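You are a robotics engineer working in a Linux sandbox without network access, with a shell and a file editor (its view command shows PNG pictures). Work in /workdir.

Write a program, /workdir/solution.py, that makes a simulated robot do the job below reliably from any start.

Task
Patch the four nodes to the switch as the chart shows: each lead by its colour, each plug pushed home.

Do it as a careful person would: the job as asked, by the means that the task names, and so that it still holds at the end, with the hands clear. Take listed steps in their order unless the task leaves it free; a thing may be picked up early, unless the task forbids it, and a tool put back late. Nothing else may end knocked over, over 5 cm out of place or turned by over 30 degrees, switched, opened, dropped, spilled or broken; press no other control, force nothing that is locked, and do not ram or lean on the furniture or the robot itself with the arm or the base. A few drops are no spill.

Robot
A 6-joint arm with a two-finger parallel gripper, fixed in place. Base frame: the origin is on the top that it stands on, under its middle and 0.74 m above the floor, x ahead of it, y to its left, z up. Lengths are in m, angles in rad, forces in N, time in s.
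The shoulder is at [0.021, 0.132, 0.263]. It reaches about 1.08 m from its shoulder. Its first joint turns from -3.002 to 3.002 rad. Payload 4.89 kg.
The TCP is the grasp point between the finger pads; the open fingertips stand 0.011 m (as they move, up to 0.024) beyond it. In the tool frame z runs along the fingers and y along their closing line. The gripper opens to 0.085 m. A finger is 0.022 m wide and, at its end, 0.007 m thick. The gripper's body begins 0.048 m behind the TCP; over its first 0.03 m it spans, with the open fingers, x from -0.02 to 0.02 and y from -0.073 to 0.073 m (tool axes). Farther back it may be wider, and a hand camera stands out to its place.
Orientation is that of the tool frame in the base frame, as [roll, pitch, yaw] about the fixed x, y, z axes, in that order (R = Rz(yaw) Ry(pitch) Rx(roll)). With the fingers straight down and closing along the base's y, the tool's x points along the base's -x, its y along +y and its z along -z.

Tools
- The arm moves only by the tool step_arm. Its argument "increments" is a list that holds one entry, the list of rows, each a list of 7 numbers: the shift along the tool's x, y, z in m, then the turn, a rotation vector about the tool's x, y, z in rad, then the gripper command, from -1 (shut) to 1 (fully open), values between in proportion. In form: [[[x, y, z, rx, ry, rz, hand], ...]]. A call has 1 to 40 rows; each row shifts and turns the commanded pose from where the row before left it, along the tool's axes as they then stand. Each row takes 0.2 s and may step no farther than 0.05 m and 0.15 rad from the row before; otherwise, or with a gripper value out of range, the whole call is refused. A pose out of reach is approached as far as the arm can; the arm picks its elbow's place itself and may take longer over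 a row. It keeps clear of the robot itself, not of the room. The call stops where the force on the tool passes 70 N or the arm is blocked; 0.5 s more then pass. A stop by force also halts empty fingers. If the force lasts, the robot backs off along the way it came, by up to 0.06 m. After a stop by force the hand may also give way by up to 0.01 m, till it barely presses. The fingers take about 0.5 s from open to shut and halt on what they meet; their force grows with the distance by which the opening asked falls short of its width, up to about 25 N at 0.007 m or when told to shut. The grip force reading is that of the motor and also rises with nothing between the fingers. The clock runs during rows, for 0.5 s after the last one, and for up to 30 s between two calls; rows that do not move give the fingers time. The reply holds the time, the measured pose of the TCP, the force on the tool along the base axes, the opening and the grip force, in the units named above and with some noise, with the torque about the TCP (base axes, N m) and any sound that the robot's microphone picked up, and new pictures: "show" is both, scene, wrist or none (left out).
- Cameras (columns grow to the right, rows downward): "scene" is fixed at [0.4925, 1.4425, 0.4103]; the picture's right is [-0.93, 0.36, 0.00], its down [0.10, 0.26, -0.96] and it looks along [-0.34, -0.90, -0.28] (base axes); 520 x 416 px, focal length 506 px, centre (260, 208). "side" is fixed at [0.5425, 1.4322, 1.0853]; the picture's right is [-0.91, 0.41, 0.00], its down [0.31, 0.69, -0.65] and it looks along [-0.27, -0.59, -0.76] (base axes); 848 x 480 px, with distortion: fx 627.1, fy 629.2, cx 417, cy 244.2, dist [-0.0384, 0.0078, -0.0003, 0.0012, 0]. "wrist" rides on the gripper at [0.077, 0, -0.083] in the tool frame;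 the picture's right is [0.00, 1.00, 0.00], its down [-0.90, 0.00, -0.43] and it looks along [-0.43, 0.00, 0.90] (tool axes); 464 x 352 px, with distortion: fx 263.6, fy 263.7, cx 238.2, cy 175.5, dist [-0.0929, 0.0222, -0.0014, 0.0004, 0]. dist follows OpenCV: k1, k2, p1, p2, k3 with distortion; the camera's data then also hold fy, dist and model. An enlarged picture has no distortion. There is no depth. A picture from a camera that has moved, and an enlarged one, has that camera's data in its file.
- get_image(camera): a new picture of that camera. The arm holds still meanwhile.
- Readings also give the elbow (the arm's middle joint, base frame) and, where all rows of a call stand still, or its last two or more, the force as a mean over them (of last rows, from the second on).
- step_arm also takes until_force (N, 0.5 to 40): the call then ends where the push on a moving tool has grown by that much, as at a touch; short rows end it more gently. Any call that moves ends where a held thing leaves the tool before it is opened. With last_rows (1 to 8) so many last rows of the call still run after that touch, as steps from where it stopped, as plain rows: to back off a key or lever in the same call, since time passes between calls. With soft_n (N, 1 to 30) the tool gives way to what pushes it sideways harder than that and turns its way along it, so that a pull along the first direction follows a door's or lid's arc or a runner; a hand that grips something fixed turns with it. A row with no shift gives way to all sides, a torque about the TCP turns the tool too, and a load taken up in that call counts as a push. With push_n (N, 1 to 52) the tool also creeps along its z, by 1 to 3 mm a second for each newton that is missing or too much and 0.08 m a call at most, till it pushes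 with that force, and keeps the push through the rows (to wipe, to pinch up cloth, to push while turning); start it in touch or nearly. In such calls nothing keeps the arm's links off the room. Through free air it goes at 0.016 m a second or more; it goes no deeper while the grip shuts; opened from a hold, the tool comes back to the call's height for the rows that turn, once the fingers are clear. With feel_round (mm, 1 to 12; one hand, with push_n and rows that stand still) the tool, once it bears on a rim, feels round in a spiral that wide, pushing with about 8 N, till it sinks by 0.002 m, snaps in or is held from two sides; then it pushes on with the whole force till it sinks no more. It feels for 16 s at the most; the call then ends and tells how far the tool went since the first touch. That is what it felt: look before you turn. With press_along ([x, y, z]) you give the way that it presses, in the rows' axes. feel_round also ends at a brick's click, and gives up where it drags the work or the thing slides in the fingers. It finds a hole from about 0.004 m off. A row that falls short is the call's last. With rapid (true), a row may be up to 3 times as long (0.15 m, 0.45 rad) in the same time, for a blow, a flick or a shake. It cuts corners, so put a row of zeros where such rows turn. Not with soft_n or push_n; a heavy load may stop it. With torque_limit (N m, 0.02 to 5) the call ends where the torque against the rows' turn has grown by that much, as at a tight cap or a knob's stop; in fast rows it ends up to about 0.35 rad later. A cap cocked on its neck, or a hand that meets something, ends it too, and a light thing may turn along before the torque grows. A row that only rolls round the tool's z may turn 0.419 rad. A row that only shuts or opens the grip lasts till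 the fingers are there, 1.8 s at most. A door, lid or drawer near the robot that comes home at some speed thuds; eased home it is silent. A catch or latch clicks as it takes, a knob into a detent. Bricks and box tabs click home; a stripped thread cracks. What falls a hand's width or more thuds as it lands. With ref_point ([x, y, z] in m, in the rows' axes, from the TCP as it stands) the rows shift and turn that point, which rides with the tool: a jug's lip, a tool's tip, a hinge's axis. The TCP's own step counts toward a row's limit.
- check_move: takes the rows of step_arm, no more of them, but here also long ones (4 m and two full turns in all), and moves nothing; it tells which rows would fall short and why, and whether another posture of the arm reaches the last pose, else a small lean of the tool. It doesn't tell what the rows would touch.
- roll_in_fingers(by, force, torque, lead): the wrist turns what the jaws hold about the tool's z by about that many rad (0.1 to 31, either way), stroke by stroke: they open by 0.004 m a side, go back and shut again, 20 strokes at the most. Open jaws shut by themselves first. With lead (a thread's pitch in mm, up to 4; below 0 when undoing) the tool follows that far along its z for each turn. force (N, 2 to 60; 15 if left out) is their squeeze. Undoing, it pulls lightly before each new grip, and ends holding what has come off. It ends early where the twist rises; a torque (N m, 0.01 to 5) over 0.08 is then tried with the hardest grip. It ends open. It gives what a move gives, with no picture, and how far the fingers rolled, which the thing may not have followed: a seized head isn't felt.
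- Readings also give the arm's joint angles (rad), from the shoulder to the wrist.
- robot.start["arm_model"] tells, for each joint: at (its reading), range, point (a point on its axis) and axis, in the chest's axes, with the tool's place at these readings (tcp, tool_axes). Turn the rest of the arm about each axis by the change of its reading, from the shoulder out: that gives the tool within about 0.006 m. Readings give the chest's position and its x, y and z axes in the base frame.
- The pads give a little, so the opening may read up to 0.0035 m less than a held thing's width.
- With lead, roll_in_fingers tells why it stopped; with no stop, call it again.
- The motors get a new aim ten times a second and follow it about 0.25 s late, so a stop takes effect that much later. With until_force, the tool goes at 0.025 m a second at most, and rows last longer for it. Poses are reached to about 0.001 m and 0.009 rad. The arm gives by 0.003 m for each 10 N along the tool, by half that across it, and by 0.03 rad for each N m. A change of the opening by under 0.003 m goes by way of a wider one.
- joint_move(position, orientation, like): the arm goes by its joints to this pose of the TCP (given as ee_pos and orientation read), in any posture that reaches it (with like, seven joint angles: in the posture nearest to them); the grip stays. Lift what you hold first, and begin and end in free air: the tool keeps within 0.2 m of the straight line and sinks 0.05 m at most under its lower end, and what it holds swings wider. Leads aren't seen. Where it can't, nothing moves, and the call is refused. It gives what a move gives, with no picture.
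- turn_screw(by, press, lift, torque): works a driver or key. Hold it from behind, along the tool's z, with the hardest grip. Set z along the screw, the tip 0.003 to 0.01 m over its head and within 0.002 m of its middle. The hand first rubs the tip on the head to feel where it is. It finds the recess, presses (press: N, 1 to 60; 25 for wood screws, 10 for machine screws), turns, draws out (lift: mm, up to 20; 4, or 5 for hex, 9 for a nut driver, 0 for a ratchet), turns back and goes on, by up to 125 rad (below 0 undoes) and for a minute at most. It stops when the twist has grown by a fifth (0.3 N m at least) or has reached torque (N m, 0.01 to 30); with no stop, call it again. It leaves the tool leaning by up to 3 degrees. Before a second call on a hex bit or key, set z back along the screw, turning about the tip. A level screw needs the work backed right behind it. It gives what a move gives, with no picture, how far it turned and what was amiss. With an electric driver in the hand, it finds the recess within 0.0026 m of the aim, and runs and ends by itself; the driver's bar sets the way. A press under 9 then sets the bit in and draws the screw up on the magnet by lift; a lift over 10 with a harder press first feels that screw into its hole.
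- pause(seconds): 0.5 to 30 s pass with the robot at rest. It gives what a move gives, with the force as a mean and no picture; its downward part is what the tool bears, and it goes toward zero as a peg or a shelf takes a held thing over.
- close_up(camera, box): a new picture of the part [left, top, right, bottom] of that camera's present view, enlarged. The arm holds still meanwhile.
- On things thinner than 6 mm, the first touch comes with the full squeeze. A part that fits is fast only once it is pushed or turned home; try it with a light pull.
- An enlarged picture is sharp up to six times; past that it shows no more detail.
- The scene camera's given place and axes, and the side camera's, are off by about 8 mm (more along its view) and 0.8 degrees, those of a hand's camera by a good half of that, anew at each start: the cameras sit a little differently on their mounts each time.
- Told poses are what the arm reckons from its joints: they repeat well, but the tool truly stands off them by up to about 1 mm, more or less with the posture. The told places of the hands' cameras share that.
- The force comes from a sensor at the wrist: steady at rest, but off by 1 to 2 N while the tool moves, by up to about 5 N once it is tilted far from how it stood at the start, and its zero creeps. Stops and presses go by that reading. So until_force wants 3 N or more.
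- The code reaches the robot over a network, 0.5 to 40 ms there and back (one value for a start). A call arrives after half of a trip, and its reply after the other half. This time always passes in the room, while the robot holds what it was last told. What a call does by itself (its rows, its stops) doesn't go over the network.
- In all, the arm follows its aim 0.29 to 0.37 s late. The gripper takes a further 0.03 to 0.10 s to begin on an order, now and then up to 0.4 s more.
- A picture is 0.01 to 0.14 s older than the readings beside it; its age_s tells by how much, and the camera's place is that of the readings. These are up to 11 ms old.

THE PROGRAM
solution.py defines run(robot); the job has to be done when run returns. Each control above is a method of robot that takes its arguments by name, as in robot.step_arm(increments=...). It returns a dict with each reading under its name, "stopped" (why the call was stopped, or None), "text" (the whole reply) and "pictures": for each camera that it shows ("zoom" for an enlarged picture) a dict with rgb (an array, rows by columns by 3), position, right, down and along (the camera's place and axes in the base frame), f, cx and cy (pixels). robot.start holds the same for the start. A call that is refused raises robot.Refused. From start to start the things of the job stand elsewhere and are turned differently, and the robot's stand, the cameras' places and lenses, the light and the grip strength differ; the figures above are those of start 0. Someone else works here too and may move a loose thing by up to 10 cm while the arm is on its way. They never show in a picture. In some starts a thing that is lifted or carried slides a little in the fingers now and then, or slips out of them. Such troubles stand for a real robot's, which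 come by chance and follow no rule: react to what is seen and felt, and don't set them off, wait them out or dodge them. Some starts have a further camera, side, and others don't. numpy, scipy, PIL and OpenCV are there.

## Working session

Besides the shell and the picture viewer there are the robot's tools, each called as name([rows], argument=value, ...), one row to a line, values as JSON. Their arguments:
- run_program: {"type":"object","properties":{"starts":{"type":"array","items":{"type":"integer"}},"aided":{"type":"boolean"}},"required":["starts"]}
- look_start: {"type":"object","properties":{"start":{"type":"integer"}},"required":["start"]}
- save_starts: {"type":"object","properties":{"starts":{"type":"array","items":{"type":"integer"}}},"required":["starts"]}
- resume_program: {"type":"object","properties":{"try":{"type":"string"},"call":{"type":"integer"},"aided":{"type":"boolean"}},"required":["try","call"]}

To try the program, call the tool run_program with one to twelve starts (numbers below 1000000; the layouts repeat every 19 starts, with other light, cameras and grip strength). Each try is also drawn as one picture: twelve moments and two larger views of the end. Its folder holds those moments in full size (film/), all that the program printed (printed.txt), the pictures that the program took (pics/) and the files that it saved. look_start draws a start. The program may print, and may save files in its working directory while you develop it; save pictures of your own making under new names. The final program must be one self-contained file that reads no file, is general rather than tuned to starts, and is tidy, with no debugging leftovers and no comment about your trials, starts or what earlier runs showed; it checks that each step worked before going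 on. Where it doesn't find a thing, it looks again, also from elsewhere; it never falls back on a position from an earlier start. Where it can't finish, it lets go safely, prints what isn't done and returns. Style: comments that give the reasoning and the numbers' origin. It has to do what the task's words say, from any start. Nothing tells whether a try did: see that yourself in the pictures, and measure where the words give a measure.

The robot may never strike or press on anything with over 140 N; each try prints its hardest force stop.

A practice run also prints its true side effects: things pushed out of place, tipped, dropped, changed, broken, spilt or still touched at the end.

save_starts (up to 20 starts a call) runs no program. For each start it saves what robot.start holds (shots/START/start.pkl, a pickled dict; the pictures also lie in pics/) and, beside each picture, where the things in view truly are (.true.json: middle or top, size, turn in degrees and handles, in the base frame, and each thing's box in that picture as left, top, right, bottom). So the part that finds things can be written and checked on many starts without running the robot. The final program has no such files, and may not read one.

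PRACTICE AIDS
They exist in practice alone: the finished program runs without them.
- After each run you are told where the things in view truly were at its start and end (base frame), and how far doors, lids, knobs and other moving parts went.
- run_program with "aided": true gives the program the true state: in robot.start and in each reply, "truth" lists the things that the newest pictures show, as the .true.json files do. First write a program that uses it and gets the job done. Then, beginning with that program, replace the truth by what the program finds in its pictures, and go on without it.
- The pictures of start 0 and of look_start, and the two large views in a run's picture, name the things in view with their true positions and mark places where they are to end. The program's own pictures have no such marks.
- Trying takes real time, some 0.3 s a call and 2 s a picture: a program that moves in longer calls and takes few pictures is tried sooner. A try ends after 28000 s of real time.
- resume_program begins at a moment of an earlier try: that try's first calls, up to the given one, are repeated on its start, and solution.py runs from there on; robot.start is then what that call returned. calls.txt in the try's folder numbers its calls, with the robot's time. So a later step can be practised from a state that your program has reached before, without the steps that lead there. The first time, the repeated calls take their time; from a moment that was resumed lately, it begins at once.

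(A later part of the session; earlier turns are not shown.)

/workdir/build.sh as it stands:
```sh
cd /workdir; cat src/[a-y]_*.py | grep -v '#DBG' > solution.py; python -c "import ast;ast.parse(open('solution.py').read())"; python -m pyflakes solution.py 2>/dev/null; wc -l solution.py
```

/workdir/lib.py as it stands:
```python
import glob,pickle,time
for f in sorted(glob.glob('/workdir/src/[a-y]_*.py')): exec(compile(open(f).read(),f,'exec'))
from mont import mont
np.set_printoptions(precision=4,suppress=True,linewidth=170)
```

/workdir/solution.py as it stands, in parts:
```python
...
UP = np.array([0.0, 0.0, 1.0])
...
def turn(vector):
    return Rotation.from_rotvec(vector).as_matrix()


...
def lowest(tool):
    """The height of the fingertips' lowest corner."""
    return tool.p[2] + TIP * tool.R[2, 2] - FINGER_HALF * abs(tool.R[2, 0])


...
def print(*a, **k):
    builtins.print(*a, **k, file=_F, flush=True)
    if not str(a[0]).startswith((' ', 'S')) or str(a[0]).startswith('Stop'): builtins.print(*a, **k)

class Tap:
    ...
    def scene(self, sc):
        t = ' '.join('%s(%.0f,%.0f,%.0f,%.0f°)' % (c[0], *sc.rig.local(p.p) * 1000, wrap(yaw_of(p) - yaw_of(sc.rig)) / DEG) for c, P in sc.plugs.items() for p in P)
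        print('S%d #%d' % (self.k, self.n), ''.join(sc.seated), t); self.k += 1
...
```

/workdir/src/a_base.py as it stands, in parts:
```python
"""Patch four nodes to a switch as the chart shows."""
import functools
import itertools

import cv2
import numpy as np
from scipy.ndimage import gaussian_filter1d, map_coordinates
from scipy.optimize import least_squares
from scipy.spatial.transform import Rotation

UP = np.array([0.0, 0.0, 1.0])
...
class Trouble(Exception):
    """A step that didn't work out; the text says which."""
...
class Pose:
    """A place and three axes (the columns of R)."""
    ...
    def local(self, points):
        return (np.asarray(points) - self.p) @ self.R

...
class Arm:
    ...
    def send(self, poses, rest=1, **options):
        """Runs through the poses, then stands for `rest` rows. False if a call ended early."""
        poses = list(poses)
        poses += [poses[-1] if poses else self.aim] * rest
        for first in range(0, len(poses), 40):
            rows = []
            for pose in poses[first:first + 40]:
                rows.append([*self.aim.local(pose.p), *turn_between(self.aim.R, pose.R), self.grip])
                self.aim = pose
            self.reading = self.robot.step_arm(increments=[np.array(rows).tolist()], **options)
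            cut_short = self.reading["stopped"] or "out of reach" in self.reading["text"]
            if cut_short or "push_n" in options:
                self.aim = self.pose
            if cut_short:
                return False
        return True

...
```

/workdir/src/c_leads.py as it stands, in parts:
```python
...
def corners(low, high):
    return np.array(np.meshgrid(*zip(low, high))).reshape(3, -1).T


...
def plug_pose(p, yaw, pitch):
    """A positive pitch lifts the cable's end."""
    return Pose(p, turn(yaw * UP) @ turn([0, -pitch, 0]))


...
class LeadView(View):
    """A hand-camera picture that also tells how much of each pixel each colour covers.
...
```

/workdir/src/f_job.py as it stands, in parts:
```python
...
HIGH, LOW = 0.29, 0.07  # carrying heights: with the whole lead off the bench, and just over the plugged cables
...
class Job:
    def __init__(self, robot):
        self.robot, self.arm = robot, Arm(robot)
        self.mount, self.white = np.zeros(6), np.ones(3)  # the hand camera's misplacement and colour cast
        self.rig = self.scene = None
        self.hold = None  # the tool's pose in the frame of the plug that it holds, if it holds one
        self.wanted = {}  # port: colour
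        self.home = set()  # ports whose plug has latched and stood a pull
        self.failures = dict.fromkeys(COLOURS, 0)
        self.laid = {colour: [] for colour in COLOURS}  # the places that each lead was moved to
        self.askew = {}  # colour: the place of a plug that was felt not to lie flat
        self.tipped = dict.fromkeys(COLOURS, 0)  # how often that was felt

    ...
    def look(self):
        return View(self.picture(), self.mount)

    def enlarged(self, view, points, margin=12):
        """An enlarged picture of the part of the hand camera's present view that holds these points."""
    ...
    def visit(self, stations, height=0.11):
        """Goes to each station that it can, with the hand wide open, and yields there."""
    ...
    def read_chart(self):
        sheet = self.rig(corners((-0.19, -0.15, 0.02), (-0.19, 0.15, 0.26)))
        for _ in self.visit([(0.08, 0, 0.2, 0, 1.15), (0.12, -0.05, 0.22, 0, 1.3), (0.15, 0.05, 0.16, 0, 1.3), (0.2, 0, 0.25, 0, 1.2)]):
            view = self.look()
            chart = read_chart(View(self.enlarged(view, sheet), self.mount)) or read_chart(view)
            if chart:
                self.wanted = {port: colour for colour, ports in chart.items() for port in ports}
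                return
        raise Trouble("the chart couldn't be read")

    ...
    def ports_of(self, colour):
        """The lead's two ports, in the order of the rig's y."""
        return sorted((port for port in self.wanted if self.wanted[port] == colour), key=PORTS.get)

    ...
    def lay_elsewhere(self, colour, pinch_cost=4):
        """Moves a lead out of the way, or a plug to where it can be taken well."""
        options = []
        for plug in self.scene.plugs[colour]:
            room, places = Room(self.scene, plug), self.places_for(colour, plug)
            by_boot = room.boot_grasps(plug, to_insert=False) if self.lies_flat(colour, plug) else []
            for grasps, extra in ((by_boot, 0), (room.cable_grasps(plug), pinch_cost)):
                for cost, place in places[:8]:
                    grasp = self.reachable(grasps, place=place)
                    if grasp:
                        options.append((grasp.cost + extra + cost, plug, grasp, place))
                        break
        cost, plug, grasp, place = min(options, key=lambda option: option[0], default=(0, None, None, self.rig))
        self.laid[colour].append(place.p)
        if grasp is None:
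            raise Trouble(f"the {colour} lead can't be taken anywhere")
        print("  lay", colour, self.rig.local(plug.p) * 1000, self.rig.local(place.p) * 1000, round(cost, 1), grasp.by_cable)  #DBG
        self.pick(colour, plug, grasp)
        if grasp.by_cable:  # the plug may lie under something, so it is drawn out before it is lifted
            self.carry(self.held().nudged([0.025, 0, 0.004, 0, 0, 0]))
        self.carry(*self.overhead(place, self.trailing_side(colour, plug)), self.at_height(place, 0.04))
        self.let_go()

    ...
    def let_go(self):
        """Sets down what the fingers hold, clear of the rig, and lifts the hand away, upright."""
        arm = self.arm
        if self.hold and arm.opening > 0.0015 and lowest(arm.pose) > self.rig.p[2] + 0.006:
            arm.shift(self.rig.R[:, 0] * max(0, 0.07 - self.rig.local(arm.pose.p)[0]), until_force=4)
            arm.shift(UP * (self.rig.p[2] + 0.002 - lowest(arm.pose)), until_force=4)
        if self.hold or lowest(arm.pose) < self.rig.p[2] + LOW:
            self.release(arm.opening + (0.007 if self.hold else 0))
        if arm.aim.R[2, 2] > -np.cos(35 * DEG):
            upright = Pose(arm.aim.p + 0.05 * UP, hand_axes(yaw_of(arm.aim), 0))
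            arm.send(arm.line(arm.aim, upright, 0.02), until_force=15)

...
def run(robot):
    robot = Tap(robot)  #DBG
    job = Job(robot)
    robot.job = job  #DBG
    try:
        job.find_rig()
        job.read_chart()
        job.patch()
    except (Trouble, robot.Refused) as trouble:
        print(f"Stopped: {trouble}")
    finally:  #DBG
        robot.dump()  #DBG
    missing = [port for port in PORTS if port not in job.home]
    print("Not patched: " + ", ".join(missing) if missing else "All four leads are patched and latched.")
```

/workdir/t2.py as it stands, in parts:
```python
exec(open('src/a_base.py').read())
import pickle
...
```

```bash
cd /workdir; cut -c1-260 runs/021_start123/details.txt | grep -n -B8 -A4 -E "out of reach|met something" | head -70
```

```text
32-  above [1.8 0.8 0. ] 1 6 0.059 True  gentle 0.0147  cost 0.9 grip 0.0144 [-0.2 -0.1 -0.2]
33-  heights [69, 69]  rig /B124/24C/ [ 1.8  0.7 -0.5  0.7]S7 #268 A3D y(189,104,6,-4°) y(185,123,6,16°) g(212,-95,6,-21°) g(193,-154,6,-16°) b(71,65,6,37°)
34-  above [-0.7 -0.5  0. ] 1 1 0.019 True  gentle 0.0147  cost 0.0 grip 0.0144 [-0.   0.2  2.6]
35-  rig 2C/ [ 0.5  0.3 -0.   0.3]  hover 2 [ 1.6 -0.2  1.3] -1.1 0.022 across 0.0
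36-  push 13/0 11/2 8/4 7/5 6/6 5/8 4/10 4/11 2/10 0/10 True [ 0.4  0.1 -0.4] pull -5.1 0.2
37-S8 #309 A32D y(189,103,6,-5°) y(185,122,6,16°) g(212,-96,6,-22°) g(193,-154,6,-16°)
38-  lay yellow [185.4 122.2   6. ] [190.  132.5   6. ] 4.7 True
39-  cost 0.6 grip 0.0033 [-0.3  0.   2.1]
40:a pose is out of reach; looking again
41-S9 #324 A32D y(189,103,6,-4°) y(185,122,6,15°) g(212,-96,6,-22°) g(193,-154,6,-16°)
42-  first yellow 4 [100.  80.  70.] 4:17 4:22 4:16 4:22 4:17 4:23
43-  above [-1.  -0.2  0. ] 1 1 0.039 True   [330 stop: stopped in row 6: the force on the tool changed by as much as was aske]
44:the fingers met something beside the yellow plug; looking again
45-S10 #340 A32D y(189,103,6,-4°) y(186,123,6,15°) g(212,-96,6,-22°) g(193,-154,6,-16°)
46-  lay yellow [189.  103.3   6. ] [190.   87.5   6. ] -9.2 True
47-  cost 0.6 grip 0.0027 [-0.4 -0.9  2.1]
48-  heights [214, 264]S11 #359 A32D y(192,118,6,12°) y(191,91,6,-4°) g(212,-96,6,-22°) g(193,-154,6,-16°)
```

```bash
cd /workdir; cat src/c_leads.py
```

```text
# ---------------------------------------------------------------- the leads
# A plug's frame: origin in the middle of the coloured boot, x towards the cable, z up.
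# Sizes are measured from enlarged hand-camera pictures.

BOOT = np.array([0.0114, 0.00695, 0.006])  # half sizes
PLUG_END = 0.024  # the nose's tip, and nearly the cone's, lie this far from the origin
CABLE_RADIUS, CABLE_LENGTH = 0.0018, 0.27


def corners(low, high):
    return np.array(np.meshgrid(*zip(low, high))).reshape(3, -1).T


def ring(x, radius):
    angles = np.arange(12) * np.pi / 6
    return np.column_stack([np.full(12, x), radius * np.cos(angles), radius * np.sin(angles)])


# The boot's edges are rounded; they are drawn as 0.6 mm bevels.
BOOT_SHAPE = np.vstack([corners(-half, half) for half in BOOT - 0.0006 * (1 - np.eye(3))])
CONE_SHAPE = np.vstack([ring(BOOT[0], 0.0047), ring(0.0232, 0.003)])
STUB_SHAPE = np.vstack([ring(0.02, CABLE_RADIUS), ring(0.05, CABLE_RADIUS)])
NOSE_SHAPE = corners((-PLUG_END, -0.00585, -0.004), (-BOOT[0], 0.00585, 0.004))
# The left pad and its links in the tool's frame, with the hand wide open.
OPEN_FINGER = (corners((-0.012, 0.0415, -0.03), (0.0115, 0.053, 0.0115)),
               corners((-0.015, 0.0415, -0.06), (0.014, 0.075, -0.024)))


def plug_pose(p, yaw, pitch):
    """A positive pitch lifts the cable's end."""
    return Pose(p, turn(yaw * UP) @ turn([0, -pitch, 0]))


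def seat(rig, port, short=0.0):
    """The pose of a plug that is home in this port, or `short` of it."""
    return rig * Pose(port_place(port) + (BOOT[0] + short, 0, 0))


def yaw_of(pose):
    return heading(pose.R[:, 0])


def pitch_of(pose):
    return np.arcsin(np.clip(pose.R[2, 0], -1, 1))


def outside(outline, pixels):
    """How far the pixels lie outside the convex hull of `outline`; negative inside."""
    hull = outline[cv2.convexHull(outline.astype(np.float32), returnPoints=False).ravel()]
    edges = np.roll(hull, -1, 0) - hull
    normals = edges[:, ::-1] * [1, -1] / (np.linalg.norm(edges, axis=1, keepdims=True) + 1e-9)
    return (pixels @ normals.T - (hull * normals).sum(1)).max(1)


class LeadView(View):
    """A hand-camera picture that also tells how much of each pixel each colour covers.

    `open_hand` is the tool's pose if the fingers stand wide open; they then hide part of the bench.
    `slack` (degrees) widens the hues, for a plug that lies in the deep shade between the fingers.
    """

    def __init__(self, picture, mount, white, open_hand=None, slack=0):
        super().__init__(picture, mount)
        hue, saturation, value = balanced(self.rgb, white)
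        reach = 2 * round(self.focal[0] / 130) + 1  # about a cable's width, at any enlargement
        self.cover = {}
        for name, limits in COLOURS.items():
            # Glare pales a lead and shade deepens it, so edges are set against the strongest colour nearby.
            least = np.interp(value, (0.6, 1.0), limits[2:]).astype(np.float32)
            strength = saturation * hue_match(name, hue, value, slack)
            level = np.maximum(cv2.blur(cv2.dilate(strength, np.ones((reach, reach))), (3, 3)), least)
            self.cover[name] = np.clip((strength / level - 0.52) / 0.4 + 0.5, 0, 1)
        # In glare, red and green are cut off and only a rim of a yellow boot keeps its colour; the rest is filled in.
        pale = (value > 0.88) & (abs(hue - 70) < 35) & (saturation > 0.04)
        enclosed = cv2.morphologyEx(self.cover["yellow"], cv2.MORPH_CLOSE, np.ones((4 * reach + 1,) * 2))
        self.cover["yellow"] = np.where(pale, enclosed, self.cover["yellow"])
        fingers = np.zeros(hue.shape, np.float32)
        for part in OPEN_FINGER if open_hand else ():
            for side in (1, -1):
                outline = self.project(open_hand(part * [1, side, 1])).astype(np.int32)
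                cv2.fillConvexPoly(fingers, cv2.convexHull(outline), 1)
        grey = (saturation < np.interp(value, (0.4, 0.9), (0.3, 0.18))) & (value > 0.12)
        self.bare = np.where(grey, 1, -1) * (1 - fingers)  # 1 is plain bench, -1 something else
        # Where a lead may be although it doesn't show: behind the fingers or another lead, or lost in glare.
        self.hidden = {}
        for name, cover in self.cover.items():
            others = cv2.dilate(np.max([c for n, c in self.cover.items() if n != name], 0), np.ones((3, 3)))
            if name == "yellow":
                others = np.maximum(others, pale | (self.rgb[..., :2].min(-1) > 248))
            self.hidden[name] = np.maximum(others * (1 - cover), fingers).astype(np.float32)

    def evidence(self):
        """For each pixel and colour, the logarithm of its cover, and how much that counts."""
        sees = 1 - np.dstack(list(self.hidden.values()))
        return sees * np.log(cv2.GaussianBlur(np.dstack(list(self.cover.values())), (0, 0), 0.7) + 0.03), sees

    def mask_out(self, points):
        """Nothing is read from where the convex hull of these points shows."""
        for hidden in self.hidden.values():
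            cv2.fillConvexPoly(hidden, cv2.convexHull(self.project(points).astype(np.int32)), 1)


def presence(views, points):
    """For a 2-D grid of points and each colour, 0 to 1: do all the pictures that can see the point show it?"""
    sums = 0.0
    for view in views:
        pixels = view.project(points).astype(np.float32)
        sums = sums + np.array([cv2.remap(image, pixels, None, cv2.INTER_LINEAR) for image in view.evidence])
    total, weight = sums
    agreed = np.exp(total / np.maximum(weight, 1e-3)) * np.clip(weight - 0.9, 0, 1)  # one picture gives no depth
    return dict(zip(COLOURS, np.moveaxis(agreed, -1, 0)))


def plug_pattern(yaw, cell):
    """A filter that gives 1 on a plug seen from above, and about 0 on bare bench, cables and big things."""
    steps = np.arange(-0.036, 0.0361, cell)
    x, y, _ = np.moveaxis(flat_pose((0, 0, 0), yaw).local(plane_grid(Pose(), steps, steps)), -1, 0)
    y = np.abs(y)
    parts = ((0.35, (abs(x) < 0.010) & (y < 0.003)), (0.35, (abs(x) < 0.010) & (y > 0.003) & (y < 0.006)),
             (0.3, (x > 0.012) & (x < 0.033) & (y < 0.0018)),
             (-0.6, (abs(x) < 0.011) & (y > 0.0095) & (y < 0.014)), (-0.5, (x > 0.016) & (x < 0.03) & (abs(y - 0.008) < 0.002)),
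             (-0.5, (abs(x + 0.019) < 0.004) & (y < 0.006)))
    return sum(share * part / part.sum() for share, part in parts).astype(np.float32)


def fit_plug(views, colour, guess, sigmas, others=()):
    """(pose, misfit) of the plug whose outline best matches the colour in these pictures.

    `sigmas` say how far it may be from `guess`, along and about its own axes. A misfit of 0 is
    a perfect match, and 1 is no match at all. Nothing is read from where the plugs `others` show.
    """
    sigmas = np.r_[sigmas, 0.0004]  # the last unknown is how much the colour bleeds over its edge
    free = np.flatnonzero(sigmas)
    state = np.zeros(7)

    def distances(view, pose, pixels, pixel_size):
        def beyond(shape):
            return outside(view.project(pose(shape)), pixels) * pixel_size
        body = beyond(BOOT_SHAPE)
        if pose.local(view.camera.p)[0] < -BOOT[0]:  # from the front, the nose hides some of the boot
            body = np.maximum(body, -beyond(NOSE_SHAPE))
        return np.minimum(body, beyond(CONE_SHAPE)), beyond(STUB_SHAPE)

    for band, softness in ((0.004, 0.0015), (0.0015, 0.0)):
        pose, patches = guess.nudged(state[:6]), []
        for view in views:
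            pixel_size = view.camera.local(pose.p)[2] / view.focal[0]
            outline = view.project(pose(np.vstack([BOOT_SHAPE, CONE_SHAPE])))
            low = np.maximum(outline.min(0) - band / pixel_size, 0).astype(int)
            high = np.minimum(outline.max(0) + band / pixel_size + 1, view.size).astype(int)
            if pixel_size <= 0 or (high - low).min() < 4:
                continue
            stride = max(1, int(band / 4 / pixel_size))
            pixels = np.mgrid[low[0]:high[0]:stride, low[1]:high[1]:stride].reshape(2, -1).T
            pixels = pixels[np.abs(distances(view, pose, pixels, pixel_size)[0]) < band]
            for other in others:
                pixels = pixels[np.minimum(*distances(view, other, pixels, pixel_size)) > 0.0012]
            edge = max(softness, 1.5 * pixel_size, stride * pixel_size)
            cover = cv2.GaussianBlur(view.cover[colour], (0, 0), 0.3 * edge / pixel_size)
            patches.append((view, pixels, pixel_size, edge, cover[pixels[:, 1], pixels[:, 0]],
                            1 - view.hidden[colour][pixels[:, 1], pixels[:, 0]]))
        seen = sum(patch[-1].sum() for patch in patches)
        if seen < 100:
            return guess, 1.0

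        def misses(values):
            state[free] = values
            pose, out = guess.nudged(state[:6]), []
            for view, pixels, pixel_size, edge, cover, weight in patches:
                drawn = 0.5 - 0.5 * np.tanh(2 * (np.minimum(*distances(view, pose, pixels, pixel_size)) - state[6]) / edge)
                out.append((drawn - cover) * weight)
            # Neighbouring pixels err alike, so all of them together count as about 100 readings to 0.15.
            return np.r_[np.concatenate(out) / 0.15 * np.sqrt(100 / seen), values / sigmas[free]]

        best = least_squares(misses, state[free], max_nfev=12, ftol=2e-3,
                             x_scale=np.array([0.001] * 3 + [0.05] * 3 + [0.001])[free])
        misfit = np.sum(misses(best.x)[:-len(free)] ** 2) * 0.15 ** 2 / 100 / 0.4
    return guess.nudged(state[:6]), misfit


class Scene:
    """Where the leads are, from several pictures of the bench in front of the rig.

    seated: {port: colour}; plugs: {colour: poses of its loose plugs}; ends: [(colour, plug, points of its cable)].
    """
    CELL = 0.002  # finer than a cable is thick, so that no cable falls between the grid's points

    def __init__(self, views, rig, filled_ports=(), depth=0.32, half_width=0.23):
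        self.views, self.rig = views, rig
        xs, ys = np.arange(0.001, depth, self.CELL), np.arange(-half_width, half_width, self.CELL)
        self.corner = np.array([xs[0], ys[0], self.CELL])
        self.bench, self.heights = plane_grid(rig, xs, ys), np.arange(self.CELL, 0.075, self.CELL)
        filled = {colour: np.empty((len(self.heights), len(ys), len(xs)), np.float32) for colour in COLOURS}
        for level, z in enumerate(self.heights):
            for colour, found in presence(views, self.bench + z * UP).items():
                filled[colour][level] = found
        # Pictures from above smear a cable upward and downward; blurring along z makes its true height stand out.
        self.thin = {colour: gaussian_filter1d(volume, 1.5, axis=0, mode="nearest") for colour, volume in filled.items()}
        for level in itertools.chain(*self.thin.values()):
            level -= cv2.blur(level, (9, 9))
        boots = rig(np.array([[port_place(port) + (x, 0, 0) for x in np.linspace(0.008, 0.028, 6)] for port in PORTS]))
        self.seated = {port: colour for colour, found in presence(views, boots).items()
                       for port, values in zip(PORTS, found) if values.mean() > (0.35 if port in filled_ports else 0.6)}
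        # Other things show as patches, wider than any plug, where most pictures don't see the grey bench.
        covered = sum(view.sample(view.bare, self.bench) for view in views) < -0.5
        self.clutter = cv2.morphologyEx(covered.astype(np.uint8), cv2.MORPH_OPEN, np.ones((11, 11))) > 0
        self.plugs = {colour: self.loose_plugs(colour, volume) for colour, volume in filled.items()}
        for (colour, plugs), port in itertools.product(self.plugs.items(), PORTS):  # some may stick half way in a port
            loose = [plug for plug in plugs if np.linalg.norm(plug.p - seat(rig, port, 0.005).p) > 0.01]
            if len(loose) < len(plugs):
                self.seated[port], plugs[:] = colour, loose
        ends = [(colour, plug) for colour, plugs in self.plugs.items() for plug in plugs]
        ends += [(colour, seat(rig, port)) for port, colour in self.seated.items()]
        self.ends = [(colour, plug, self.cable_of(colour, plug)) for colour, plug in ends]
        del self.views, self.thin  # some 70 MB that aren't needed any more

    def is_seated(self, plug):
        return not any(plug is other for plugs in self.plugs.values() for other in plugs)

    def side(self, colour, plug):
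        """1 if the rest of the lead lies to the plug's left, else -1. Plugs may lie crossed, so their cables tell."""
        own = next(cable for _, other, cable in self.ends if other is plug)
        rest = next((cable for c, other, cable in self.ends if c == colour and other is not plug), None)
        if rest is None:
            return 1 if plug.local(own[-1])[1] > 0 else -1
        i = min(len(own), len(rest), 20) - 1  # 80 mm on, short of the bend
        return 1 if np.cross(own[i] - plug.p, rest[i] - plug.p)[2] > 0 else -1

    def cable_of(self, colour, plug):
        """The plug's half of the cable, as far as it shows."""
        points, shown = self.follow(colour, plug, 0.55 * CABLE_LENGTH)
        return points[:1 + max(np.flatnonzero(shown > 0.2), default=0)]

    def follow(self, colour, plug, length):
        """(points 4 mm apart along the plug's cable, how clearly each shows), by a beam search."""
        bends = np.array([(left, up) for left in np.linspace(-0.3, 0.3, 7) for up in (-0.15, 0, 0.15)])
        paths, ways = plug([[[PLUG_END, 0, 0]]]), np.array([[yaw_of(plug), pitch_of(plug)]])
        marks, totals = np.zeros((1, 0)), np.zeros(1)
        for _ in range(round(length / 0.004)):
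            parents = np.repeat(np.arange(len(ways)), len(bends))
            yaw, pitch = (ways[:, None] + bends).reshape(-1, 2).T
            pitch = np.clip(pitch, -0.8, 0.8)
            level = np.cos(pitch)
            ends = paths[parents, -1] + 0.004 * np.column_stack([level * np.cos(yaw), level * np.sin(yaw), np.sin(pitch)])
            cells = (self.rig.local(ends) - self.corner) / self.CELL
            shown = map_coordinates(self.thin[colour], cells.T[::-1], order=1, mode="nearest")
            shown[(cells[:, 2] < -0.5) | (cells[:, :2] < 0).any(1) | (cells[:, 1::-1] > self.clutter.shape).any(1)] = 0
            sums = totals[parents] + shown * level ** 2 - np.tile(bends ** 2 @ (0.6, 2.0), len(ways))
            order = np.argsort(-sums)
            kinds = np.round(np.column_stack([cells, yaw * 5, pitch * 3])[order]) @ 300.0 ** np.arange(5)
            keep = order[np.sort(np.unique(kinds, return_index=True)[1])[:150]]
            paths = np.concatenate([paths[parents[keep]], ends[keep, None]], 1)
            marks = np.column_stack([marks[parents[keep]], shown[keep]])
            ways, totals = np.column_stack([yaw, pitch])[keep], sums[keep]
        return paths[0, 1:], marks[0]

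    def spots(self, volume, known):
        """Yields (score, pose) of plug-like spots, best first; the plugs `known` are rubbed out of the volume."""
        levels = [level for level in range(2, 30, 3) if volume[level].max() > 0.5]
        places = np.float32([self.bench + z * UP for z in self.heights[levels]]).reshape(-1, *self.bench.shape)
        layers, allowed = volume[levels], np.broadcast_to(1 - 0.4 * self.clutter, places.shape[:3]).copy()
        allowed[:, :6] = allowed[:, -6:] = 0  # at the grid's edge a big thing would look narrow
        for plug in known:
            local = np.abs(plug.local(places))
            layers[(local < BOOT + (0.002, 0.001, 0.008)).all(-1)] = 0
            allowed[(local < BOOT + (0.006, 0.003, 0.004)).all(-1)] = 0
        yaws = np.arange(0, 360, 12) * DEG
        patterns = [plug_pattern(yaw, self.CELL) for yaw in yaws]
        best, best_yaw = np.zeros((2, *layers.shape))
        for i, layer in enumerate(layers):
            scores = np.array([cv2.filter2D(layer, -1, pattern, borderType=cv2.BORDER_CONSTANT) for pattern in patterns])
            best[i], best_yaw[i] = scores.max(0) * allowed[i], yaws[scores.argmax(0)]
        while best.max(initial=0) > 0.3:
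            at = np.unravel_index(best.argmax(), best.shape)
            yield best[at], flat_pose(places[at], yaw_of(self.rig) + best_yaw[at])
            best[np.linalg.norm((places - places[at]) * [1, 1, 0.4], axis=-1) < 0.009] = 0

    def next_plug(self, colour, volume, known):
        """The likeliest further plug: its boot is full of the colour, its outline fits and a cable leaves it."""
        found = [(0.0, None)]
        for score, guess in itertools.islice(self.spots(volume, known), 7):
            plug, misfit = fit_plug(self.views, colour, guess, (0.005, 0.005, 0.005, 0, 0.15, 0.3), known)
            # A known plug's cone, or its mirror image in the switch's face, is no further plug.
            again = any((np.abs(other.local(plug.p) - (0.01, 0, 0)) < (0.035, 0.008, 0.012)).all() for other in known)
            if misfit < 0.45 and not again:
                boot = plane_grid(plug, np.linspace(-0.009, 0.009, 7), np.linspace(-0.005, 0.005, 5))
                full, cable = presence(self.views, boot)[colour].mean(), self.follow(colour, plug, 0.1)[1].mean()
                found.append((0.5 * score + full + 3 * min(cable, 0.35) - misfit, plug))
                self.log.append((colour, len(known), score, misfit, full, cable, found[-1][0], plug))  #DBG
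                if found[-1][0] > 2.25:
                    break
        merit, plug = max(found, key=lambda f: f[0])
        return plug if merit > 1.85 else None  # a plug in plain view has about 2.5, and a look-alike under 1.8

    def loose_plugs(self, colour, volume):
        seats, plugs = [seat(self.rig, port) for port, c in self.seated.items() if c == colour], []
        while len(seats + plugs) < 2 and (plug := self.next_plug(colour, volume, seats + plugs)):
            plugs.append(plug)
        for i, plug in enumerate(plugs):
            others = plugs[:i] + plugs[i + 1:]
            if others and np.linalg.norm(others[0].p - plug.p) < 0.035:
                plug = fit_plug(self.views, colour, plug, (0.005, 0.005, 0.005, 0, 0.15, 0.3), others)[0]
            # Heights come out up to 3 mm too great, and a plug on a cable lies 3.6 mm up: anything less is flat on the bench.
            floor = self.rig.p[2] + BOOT[2]
            if plug.p[2] < floor + 0.0033:
                flat = flat_pose((*plug.p[:2], floor), yaw_of(plug))
                plug = fit_plug(self.views, colour, flat, (0.003, 0.003, 0, 0, 0, 0.1), others)[0]
            plugs[i] = plug
        return plugs
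    log = []  #DBG
```

```bash
cd /workdir; cat src/d_chart.py src/e_grasp.py
```

```text
# ---------------------------------------------------------------- the chart
# Each row reads "NODE <letter>", a badge in the lead's colour, "PORT <digit>".

def find_badges(view):
    """[(colour, corners)] from the top row down, corners from the upper left clockwise; or None."""
    options = []
    for colour, saturation in colour_maps(view.rgb, white_of(view.rgb[view.grey >= np.percentile(view.grey, 75)])).items():
        boxes = []
        for contour in cv2.findContours((saturation > 0.33).astype(np.uint8), cv2.RETR_EXTERNAL, cv2.CHAIN_APPROX_SIMPLE)[0]:
            box = cv2.minAreaRect(contour)
            short, long = sorted(box[1])
            if short > 6 and 2 < long / short < 6 and cv2.contourArea(cv2.convexHull(contour)) > 0.8 * short * long:
                boxes.append((colour, cv2.boxPoints(box), long))
        options.append(boxes)
    down = -view.camera.R[2, :2] / np.linalg.norm(view.camera.R[2, :2])
    right = np.array([down[1], -down[0]])
    for rows in itertools.product(*options):
        rows = sorted(rows, key=lambda row: row[1].mean(0) @ down)
        widths = np.array([long for _, _, long in rows])
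        steps = np.diff([box.mean(0) for _, box, _ in rows], axis=0) / widths.mean()
        if np.ptp(widths) < 0.3 * widths.mean() and np.ptp(steps, axis=0).max() < 0.15 and (steps @ down).max() < 0.7:
            angles = [np.arctan2((box - box.mean(0)) @ down, (box - box.mean(0)) @ right) for _, box, _ in rows]
            return [(colour, box[np.argsort(angle)]) for (colour, box, _), angle in zip(rows, angles)]
    return None


def glyph_code(ink):
    """A glyph brought to one size and blurred, so that its shape counts and its typeface doesn't."""
    x, y, width, height = cv2.boundingRect(ink)
    narrow = int(np.clip(32 * width / height, 4, 20))
    code = np.zeros((32, 28), np.float32)
    code[4:28, 14 - narrow // 2:][:, :narrow] = cv2.resize(np.float32(ink[y:y + height, x:x + width] > 0), (narrow, 24))
    code = cv2.GaussianBlur(code, (0, 0), 1.5).ravel()
    return (code - code.mean()) / np.linalg.norm(code - code.mean())


def read_glyphs(glyphs, alphabet):
    """The four glyphs as characters, each one used once; or None if they aren't clear."""
    models = [[glyph_code(cv2.putText(np.zeros((120, 120), np.uint8), c, (15, 100), font, 3.5, 255, 12)) for c in alphabet]
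              for font in (cv2.FONT_HERSHEY_SIMPLEX, cv2.FONT_HERSHEY_COMPLEX)]
    likeness = np.inner([glyph_code(glyph) for glyph in glyphs], models).max(1)
    best = likeness.argmax(1)
    return [alphabet[i] for i in best] if len(set(best)) == 4 and likeness.max(1).min() > 0.7 else None


def read_chart(view):
    """{colour: (node, switch port)}, or None if the picture doesn't show the whole chart clearly."""
    badges = find_badges(view)
    if badges is None:
        return None
    # On the straightened sheet a badge is 160 x 42 px and a row 66 px high, as on the printed one.
    badge = np.array([(-80, -21), (80, -21), (80, 21), (-80, 21)]) + (280, 33)
    straighten = cv2.findHomography(np.vstack([box for _, box in badges]),
                                    np.vstack([badge + (0, 66 * i) for i in range(4)]).astype(np.float32))[0]
    sheet = cv2.warpPerspective(view.grey, straighten, (560, 4 * 66), flags=cv2.INTER_CUBIC)
    paper = cv2.morphologyEx(sheet, cv2.MORPH_CLOSE, np.ones((15, 15)))
    ink = cv2.threshold(np.uint8(np.clip(sheet / (paper + 1), 0, 1) * 255), 0, 1, cv2.THRESH_BINARY_INV | cv2.THRESH_OTSU)[1]
    letters, digits = [], []
    for row in np.split(ink, 4):
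        for part, glyphs in ((row[:, :194], letters), (row[:, 366:], digits)):
            _, labels, stats, _ = cv2.connectedComponentsWithStats(np.ascontiguousarray(part))
            shapes = [i for i, (_, _, width, height, _) in enumerate(stats) if 18 < height < 44 and width > 6]
            if not shapes:
                return None
            glyphs.append(np.uint8(labels == max(shapes, key=lambda i: stats[i, 0])))  # the last one of its words
    nodes, ports = read_glyphs(letters, "ABCD"), read_glyphs(digits, "1234")
    return nodes and ports and {colour: pair for (colour, _), pair in zip(badges, zip(nodes, ports))}


# ---------------------------------------------------------------- where the hand fits

TIP, FINGER_HALF = 0.024, 0.011  # with the hand nearly shut, the fingertips stand 0.024 m beyond the TCP
TILT = 15 * DEG  # leaning back this much keeps the finger links off the rig's top edge
# The hand's outline by height over the fingertips: half its thickness, and how far it stands out
# beyond the pads. The fingers are measured from pictures, the body is as specified.
HAND_HEIGHTS = (0.0, 0.012, 0.036, 0.05, 0.07, 0.10, 0.11)
HAND_THICKNESS = (0.011, 0.011, 0.014, 0.015, 0.02, 0.02, 0.045)
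HAND_FLANK = (0.007, 0.011, 0.016, 0.034, 0.055, 0.062, 0.062)
CAMERA_BALL = np.array([0.077, 0, -0.083]), 0.025
CLEAN = 8.0  # a grasp that costs less than this touches nothing but its plug


def hold_on(along, tilt, rise=0.0, yaw=0.0):
    """The tool in a plug's frame, with the fingers' low corner 0.8 mm + `rise` over the plug's underside."""
    axes = hand_axes(yaw, tilt)
    height = 0.0008 + rise + FINGER_HALF * abs(np.sin(tilt)) - BOOT[2]
    return Pose((along, 0, height) - TIP * axes[:, 2], axes)


def drawn_back(tool, distance):
    return tool.shifted(-distance * tool.R[:, 2])


def lowest(tool):
    """The height of the fingertips' lowest corner."""
    return tool.p[2] + TIP * tool.R[2, 2] - FINGER_HALF * abs(tool.R[2, 0])


def gaps(tool, opening, balls):
    """From balls (x, y, z, radius): the least gap to the whole hand, and to the shaft that the tips come down."""
    local = tool.local(balls[:, :3])
    x, y = np.abs(local[:, :2]).T - balls[:, 3]
    y, up = y - opening / 2, TIP - local[:, 2] + balls[:, 3]
    whole = np.max([x - np.interp(up, HAND_HEIGHTS, HAND_THICKNESS), y - np.interp(up, HAND_HEIGHTS, HAND_FLANK), -up], 0)
    camera = np.linalg.norm(local - CAMERA_BALL[0], axis=1) - CAMERA_BALL[1]
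    # The height of what lies on the bench is known three times as well as its place.
    shaft = np.max([x - FINGER_HALF, y - np.interp(up, HAND_HEIGHTS[:2], HAND_FLANK[:2]), -3 * up], 0)
    return np.minimum(whole, camera).min(initial=1), shaft.min(initial=1)


def balls(points, radius=0.0):
    points = np.reshape(points, (-1, 3))
    return np.column_stack([points, np.broadcast_to(radius, len(points))])


def plug_balls(plug):
    return balls(plug([(x, 0, 0) for x in (-0.019, -0.012, -0.005, 0.005, 0.017)]), (0.006, 0.006, 0.0065, 0.0065, 0.004))


def rig_balls(rig):
    along = np.linspace(-RIG_HALF, RIG_HALF, 35)
    face = plane_grid(Pose(rig.p, rig.R[:, [1, 2, 0]]), along, np.linspace(0, RIG_HEIGHT, 9))
    return balls(np.vstack([face, plane_grid(rig.shifted(RIG_HEIGHT * UP), np.linspace(-RIG_DEPTH, 0, 9), along)
                            .transpose(1, 0, 2)]))


class Grasp:
    """`tool` is where the hand closes; `hold` is its pose in the plug's frame once the jaws have squared the plug."""

    def __init__(self, cost, tool, opening, hold, by_cable=False):
        self.cost, self.tool, self.opening, self.hold, self.by_cable = cost, tool, opening, hold, by_cable


class Room:
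    """What stands round one plug: `firm` things that the hand must not touch, and `loose` leads.

    The lead of the colour `without` is left out, for planning where to put it.
    """

    def __init__(self, scene, plug=None, without=None):
        self.floor = scene.rig.p[2]
        # The pictures don't tell how high other things are; they are taken to rise steeply to 55 mm.
        inset = cv2.distanceTransform(scene.clutter.astype(np.uint8), cv2.DIST_L2, 3) * scene.CELL
        tops = scene.bench + np.minimum(0.008 + 2 * inset, 0.055)[..., None] * UP
        self.things = balls(tops[::3, ::3][scene.clutter[::3, ::3]])
        firm, loose, self.own = [rig_balls(scene.rig)], [np.zeros((0, 4))], np.zeros((0, 3))
        for colour, other, cable in scene.ends:
            cable = cable.copy()
            cable[cable[:, 2] < self.floor + 0.0055, 2] = self.floor + CABLE_RADIUS
            if other is plug:
                self.own = cable
            elif colour != without:
                (firm if scene.is_seated(other) else loose).append(plug_balls(other))
                loose.append(balls(cable, CABLE_RADIUS))
        self.firm, self.loose = np.vstack(firm), np.vstack(loose)

    def cost(self, tool, opening, loose):
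        """0 with 4 mm to spare, 10 where a fingertip meets a lead, and endless where the hand meets a firm thing."""
        if gaps(tool, opening, self.firm)[0] < 0.001:
            return np.inf
        whole, shaft = gaps(tool, opening, loose)
        things = gaps(tool, opening, self.things)[0]
        return 10 * np.clip(1 - shaft / 0.004, 0, 3) + 100 * np.clip(-whole, 0, 0.02) + 10 * np.clip(1 - things / 0.004, 0, 1.4)

    def on_floor(self, tool, height):
        return tool.shifted(UP * max(0, self.floor + height - lowest(tool)))

    def boot_grasps(self, plug, to_insert=True):
        """Grasps across the boot, cheapest first.

        To insert, the fingers must lean back and stop short of the boot's front, or they would meet the rig.
        """
        loose = np.vstack([self.loose, balls(self.own[3:], CABLE_RADIUS)])
        stances = [(0.003, 15, 0), (0.0065, 15, 0), (0.005, 8, 0), (0.003, 25, 0)]
        if not to_insert:
            stances += [(along, tilt, yaw) for along in (-0.005, 0, 0.006) for tilt, yaw in ((0, 0), (-15, 0), (0, 180), (15, 180))]
        found = []
        for (along, tilt, yaw), skew, rise, spare in itertools.product(
                stances, (0, 10, -10, 20, -20, 30, -30), (0, 0.002, 0.004), (0.005, 0.003)):
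            if rise + 2 * FINGER_HALF * abs(np.sin(tilt * DEG)) > 0.01:  # too little of the pads would bear
                continue
            hold, squared = hold_on(along, tilt * DEG, rise, yaw * DEG), plug.nudged([0, 0, 0, 0, 0, skew * DEG])
            tool = self.on_floor(squared * hold, 0.0008)
            opening = 2 * (BOOT[1] * np.cos(skew * DEG) + BOOT[0] * abs(np.sin(skew * DEG)) + spare)
            oddness = (abs(skew) / 9 + abs(tilt - 15) / 20 + yaw / 180 + 400 * rise
                       + 150 * abs(along - 0.003) + 400 * (0.005 - spare))
            found.append(Grasp(0.6 * oddness + self.cost(tool, opening, loose), tool, opening, squared.inverse() * tool))
        return sorted((g for g in found if g.cost < np.inf), key=lambda g: g.cost)

    def cable_grasps(self, plug):
        """Pinches of the cable, cheapest first; near the plug it is stiff enough to steer the plug by."""
        found = []
        for i in range(4, len(self.own) - 2):
            rest = np.vstack([self.own[:i - 4], self.own[i + 5:]])
            loose = np.vstack([self.loose, plug_balls(plug), balls(rest, CABLE_RADIUS)])
            for yaw in (0, np.pi):
                axes = hand_axes(heading(self.own[i + 2] - self.own[i - 2]) + yaw, 0)
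                tool = self.on_floor(Pose(self.own[i] + (TIP - 0.007) * UP, axes), 0.0002)
                cost = 0.15 * i + yaw / 3 + self.cost(tool, 0.015, loose)
                found.append(Grasp(cost, tool, 0.015, flat_pose(plug.p, yaw_of(plug)).inverse() * tool, by_cable=True))
        return sorted((g for g in found if g.cost < np.inf), key=lambda g: g.cost)

    def crowding(self, points):
        """How far, summed up, other things come within 25 mm of these points on the bench."""
        others = np.vstack([self.things, self.loose])
        apart = np.linalg.norm(points[:, None, :2] - others[:, :2], axis=-1) - others[:, 3]
        return np.clip(0.025 - apart.min(1, initial=1), 0, None).sum()
```

```bash
cd /workdir; python - <<'EOF'
def sub(f,a,b):
    s=open(f).read(); assert s.count(a)==1,(f,a,s.count(a)); open(f,'w').write(s.replace(a,b))
sub('src/a_base.py','''            self.reading = self.robot.step_arm(increments=[np.array(rows).tolist()], **options)
''','''            try:
                self.reading = self.robot.step_arm(increments=[np.array(rows).tolist()], **options)
            except self.robot.Refused as refusal:
                self.aim = self.pose
                raise Trouble(f"a move was refused ({refusal})") from refusal
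''')
sub('src/a_base.py','''"""Patch four nodes to a switch as the chart shows."""
import functools
''','''"""Patch four nodes to a switch as the chart shows.

The fixed cameras tell roughly where the rig (the switch and its nodes) stands. The hand camera then
measures it by its ports, reads the chart and maps the leads, anew before each step. Each plug is
taken by its boot, lined up by sight, pushed till its latch snaps and tried with a pull. A lead that
lies in the way, or whose plug can't be taken cleanly, is first laid elsewhere.
"""
import contextlib
import functools
''')
sub('src/f_job.py','''    except (Trouble, robot.Refused) as trouble:
        print(f"Stopped: {trouble}")
''','''    except Exception as trouble:  # whatever went wrong, the hand must not be left holding a lead
        print(f"Stopped: {trouble}")
        import traceback; traceback.print_exc()  #DBG
        with contextlib.suppress(Trouble):
            job.let_go()
''')
sub('src/f_job.py','''        cost, plug, grasp, place = min(options, key=lambda option: option[0], default=(0, None, None, self.rig))
        self.laid[colour].append(place.p)
''','''        _, plug, grasp, place = min(options, key=lambda option: option[0], default=(0, None, None, self.rig))
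        self.laid[colour].append(place.p)  # even a move that can't be made counts, so that less is asked next time
''')
sub('src/f_job.py','''self.rig.local(place.p) * 1000, round(cost, 1), grasp.by_cable)''','''self.rig.local(place.p) * 1000, round(_, 1), grasp.by_cable)''')
sub('src/f_job.py','''        if self.hold or lowest(arm.pose) < self.rig.p[2] + LOW:
''','''        if self.hold or lowest(arm.pose) < self.rig.p[2] + LOW:
''')
sub('src/f_job.py','''        self.rig = self.scene = None
''','''        self.rig, self.scene = Pose(), None
''')
EOF
sh build.sh; awk 'length>130{print FILENAME": "FNR": "length}' solution.py; python -m pyflakes --version; python -m pylint --version
```

```text
1527 solution.py
solution.py: 939: 132
solution.py: 982: 131
solution.py: 983: 134
solution.py: 1119: 136
solution.py: 1177: 137
solution.py: 1196: 136
solution.py: 1240: 139
solution.py: 1272: 141
solution.py: 1278: 143
solution.py: 1342: 131
solution.py: 1382: 132
python3.13: No module named pyflakes
python3.13: No module named pylint
```

```bash
cd /workdir; awk 'length>130{print FNR": "$0}' solution.py; cat > lint.py <<'EOF'
import ast,collections,re
src=open('solution.py').read(); T=ast.parse(src)
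words=collections.Counter(re.findall(r'[A-Za-z_]\w*',src))
for n in ast.walk(T):
    if isinstance(n,(ast.FunctionDef,ast.ClassDef)) and words[n.name]<2: print('unused def',n.name)
    if isinstance(n,ast.Attribute) and isinstance(n.ctx,ast.Store) and words[n.attr]<2: print('unused attr',n.attr)
    if isinstance(n,(ast.Import,ast.ImportFrom)):
        for a in n.names:
            if words[a.asname or a.name]<2: print('unused import',a.name)
    if isinstance(n,(ast.FunctionDef,ast.Module)):
        st={x.id for x in ast.walk(n) if isinstance(x,ast.Name) and isinstance(x.ctx,ast.Store)}
        ld={x.id for x in ast.walk(n) if isinstance(x,ast.Name) and isinstance(x.ctx,ast.Load)}
        if isinstance(n,ast.FunctionDef): st|={a.arg for a in n.args.args}
        for v in st-ld-{'_','self'}: print('unused',v,'in',getattr(n,'name','module'))
EOF
python lint.py
```

```text
939:             stances += [(along, tilt, yaw) for along in (-0.005, 0, 0.006) for tilt, yaw in ((0, 0), (-15, 0), (0, 180), (15, 180))]
982: SURVEY = [(0.06, -0.09, 0.19, 0, -0.35), (0.18, -0.03, 0.19, 0, -0.05), (0.18, 0.09, 0.19, 0, -0.05), (0.06, 0.04, 0.19, 0, -0.35)]
983: WIDE_SURVEY = [(0.10, 0.17, 0.19, 0, -0.35), (0.26, 0.05, 0.21, 0, -0.3), (0.26, -0.12, 0.21, 0, -0.3), (0.10, -0.20, 0.19, 0, -0.35)]
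1119:         for _ in self.visit([(0.08, 0, 0.2, 0, 1.15), (0.12, -0.05, 0.22, 0, 1.3), (0.15, 0.05, 0.16, 0, 1.3), (0.2, 0, 0.25, 0, 1.2)]):
1177:             if any(np.linalg.norm(grasp.tool.R - other.R) < 0.05 and np.linalg.norm(grasp.tool.p - other.p) < 0.01 for other in refused):
1196:         return next(((port, side) for port, side in zip(self.ports_of(colour), (1, -1)) if self.scene.seated.get(port) == colour), None)
1240:                 landings = [self.resting(port, side, depth + out, aside + beside) for out in (0.02, 0.05, 0.08) for beside in (0.075, 0.1)]
1272:             places = [self.resting(*self.anchor(colour), depth, apart) for depth in (0.06, 0.09, 0.12, 0.15) for apart in (0.08, 0.11, 0.14)]
1278:             places = [self.rig * Pose((x, y - side * U_WIDTH / 2, BOOT[2])) for x in (0.19, 0.215, 0.24) for y in np.linspace(-0.13, 0.13, 27)]
1342:             view = LeadView(self.enlarged(self.look(), plug(corners((-0.03, -0.02, 0), (0.035, 0.02, 0)))), self.mount, self.white)
1382:         """Plug poses straight up from here and over `place`: low for a lead that is plugged in (no `side`), else as high as may be.
unused CELL in module
unused def plug_pose
unused def run
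unused def __call__
unused def __mul__
```

```bash
cd /workdir; python - <<'EOF'
def sub(f,a,b):
    s=open(f).read(); assert s.count(a)==1,(f,a,s.count(a)); open(f,'w').write(s.replace(a,b))
pp='''def plug_pose(p, yaw, pitch):
    """A positive pitch lifts the cable's end."""
    return Pose(p, turn(yaw * UP) @ turn([0, -pitch, 0]))


'''
sub('src/c_leads.py',pp,''); open('lib.py','a').write('\n'+pp)
sub('src/e_grasp.py','''for along in (-0.005, 0, 0.006) for tilt, yaw''','''for along in (-0.005, 0, 0.006)
                        for tilt, yaw''')
J='src/f_job.py'
sub(J,'''(0.18, -0.03, 0.19, 0, -0.05), (0.18, 0.09''','''(0.18, -0.03, 0.19, 0, -0.05),
          (0.18, 0.09''')
sub(J,'''(0.26, 0.05, 0.21, 0, -0.3), (0.26, -0.12''','''(0.26, 0.05, 0.21, 0, -0.3),
               (0.26, -0.12''')
sub(J,'''        for _ in self.visit([(0.08, 0, 0.2, 0, 1.15), (0.12, -0.05, 0.22, 0, 1.3), (0.15, 0.05, 0.16, 0, 1.3), (0.2, 0, 0.25, 0, 1.2)]):
''','''        stations = [(0.08, 0, 0.2, 0, 1.15), (0.12, -0.05, 0.22, 0, 1.3), (0.15, 0.05, 0.16, 0, 1.3), (0.2, 0, 0.25, 0, 1.2)]
        for _ in self.visit(stations):
''')
sub(J,'''        sheet = self.rig(corners((-0.19, -0.15, 0.02), (-0.19, 0.15, 0.26)))
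''','''        """The chart stands on an easel behind the rig; if it has been moved, the whole picture is read instead."""
        sheet = self.rig(corners((-0.19, -0.15, 0.02), (-0.19, 0.15, 0.26)))
''')
sub(J,'''< 0.05 and np.linalg.norm(grasp.tool.p - other.p) < 0.01 for other in refused):''','''< 0.05 and np.linalg.norm(grasp.tool.p - other.p) < 0.01
                   for other in refused):''')
sub(J,'''        return next(((port, side) for port, side in zip(self.ports_of(colour), (1, -1)) if self.scene.seated.get(port) == colour), None)
''','''        ends = zip(self.ports_of(colour), (1, -1))
        return next(((port, side) for port, side in ends if self.scene.seated.get(port) == colour), None)
''')
sub(J,'''aside + beside) for out in (0.02''','''aside + beside)
                            for out in (0.02''')
sub(J,'''depth, apart) for depth in (0.06''','''depth, apart)
                      for depth in (0.06''')
sub(J,'''BOOT[2])) for x in (0.19,''','''BOOT[2]))
                      for x in (0.19,''')
sub(J,'''            view = LeadView(self.enlarged(self.look(), plug(corners((-0.03, -0.02, 0), (0.035, 0.02, 0)))), self.mount, self.white)
''','''            around = plug(corners((-0.03, -0.02, 0), (0.035, 0.02, 0)))
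            view = LeadView(self.enlarged(self.look(), around), self.mount, self.white)
''')
sub(J,'''"""Plug poses straight up from here and over `place`: low for a lead that is plugged in (no `side`), else as high as may be.
''','''"""Plug poses straight over here and over `place`: as high as may be, or low if the lead is plugged in (no `side`).
''')
EOF
sh build.sh; awk 'length>130{print FNR": "$0}' solution.py; python lint.py; grep -n "DBG\|print(" solution.py
```

```text
1533 solution.py
unused CELL in module
unused def run
unused def __call__
unused def __mul__
1517:                print(f"{trouble}; looking again")
1529:        print(f"Stopped: {trouble}")
1533:    print("Not patched: " + ", ".join(missing) if missing else "All four leads are patched and latched.")
```

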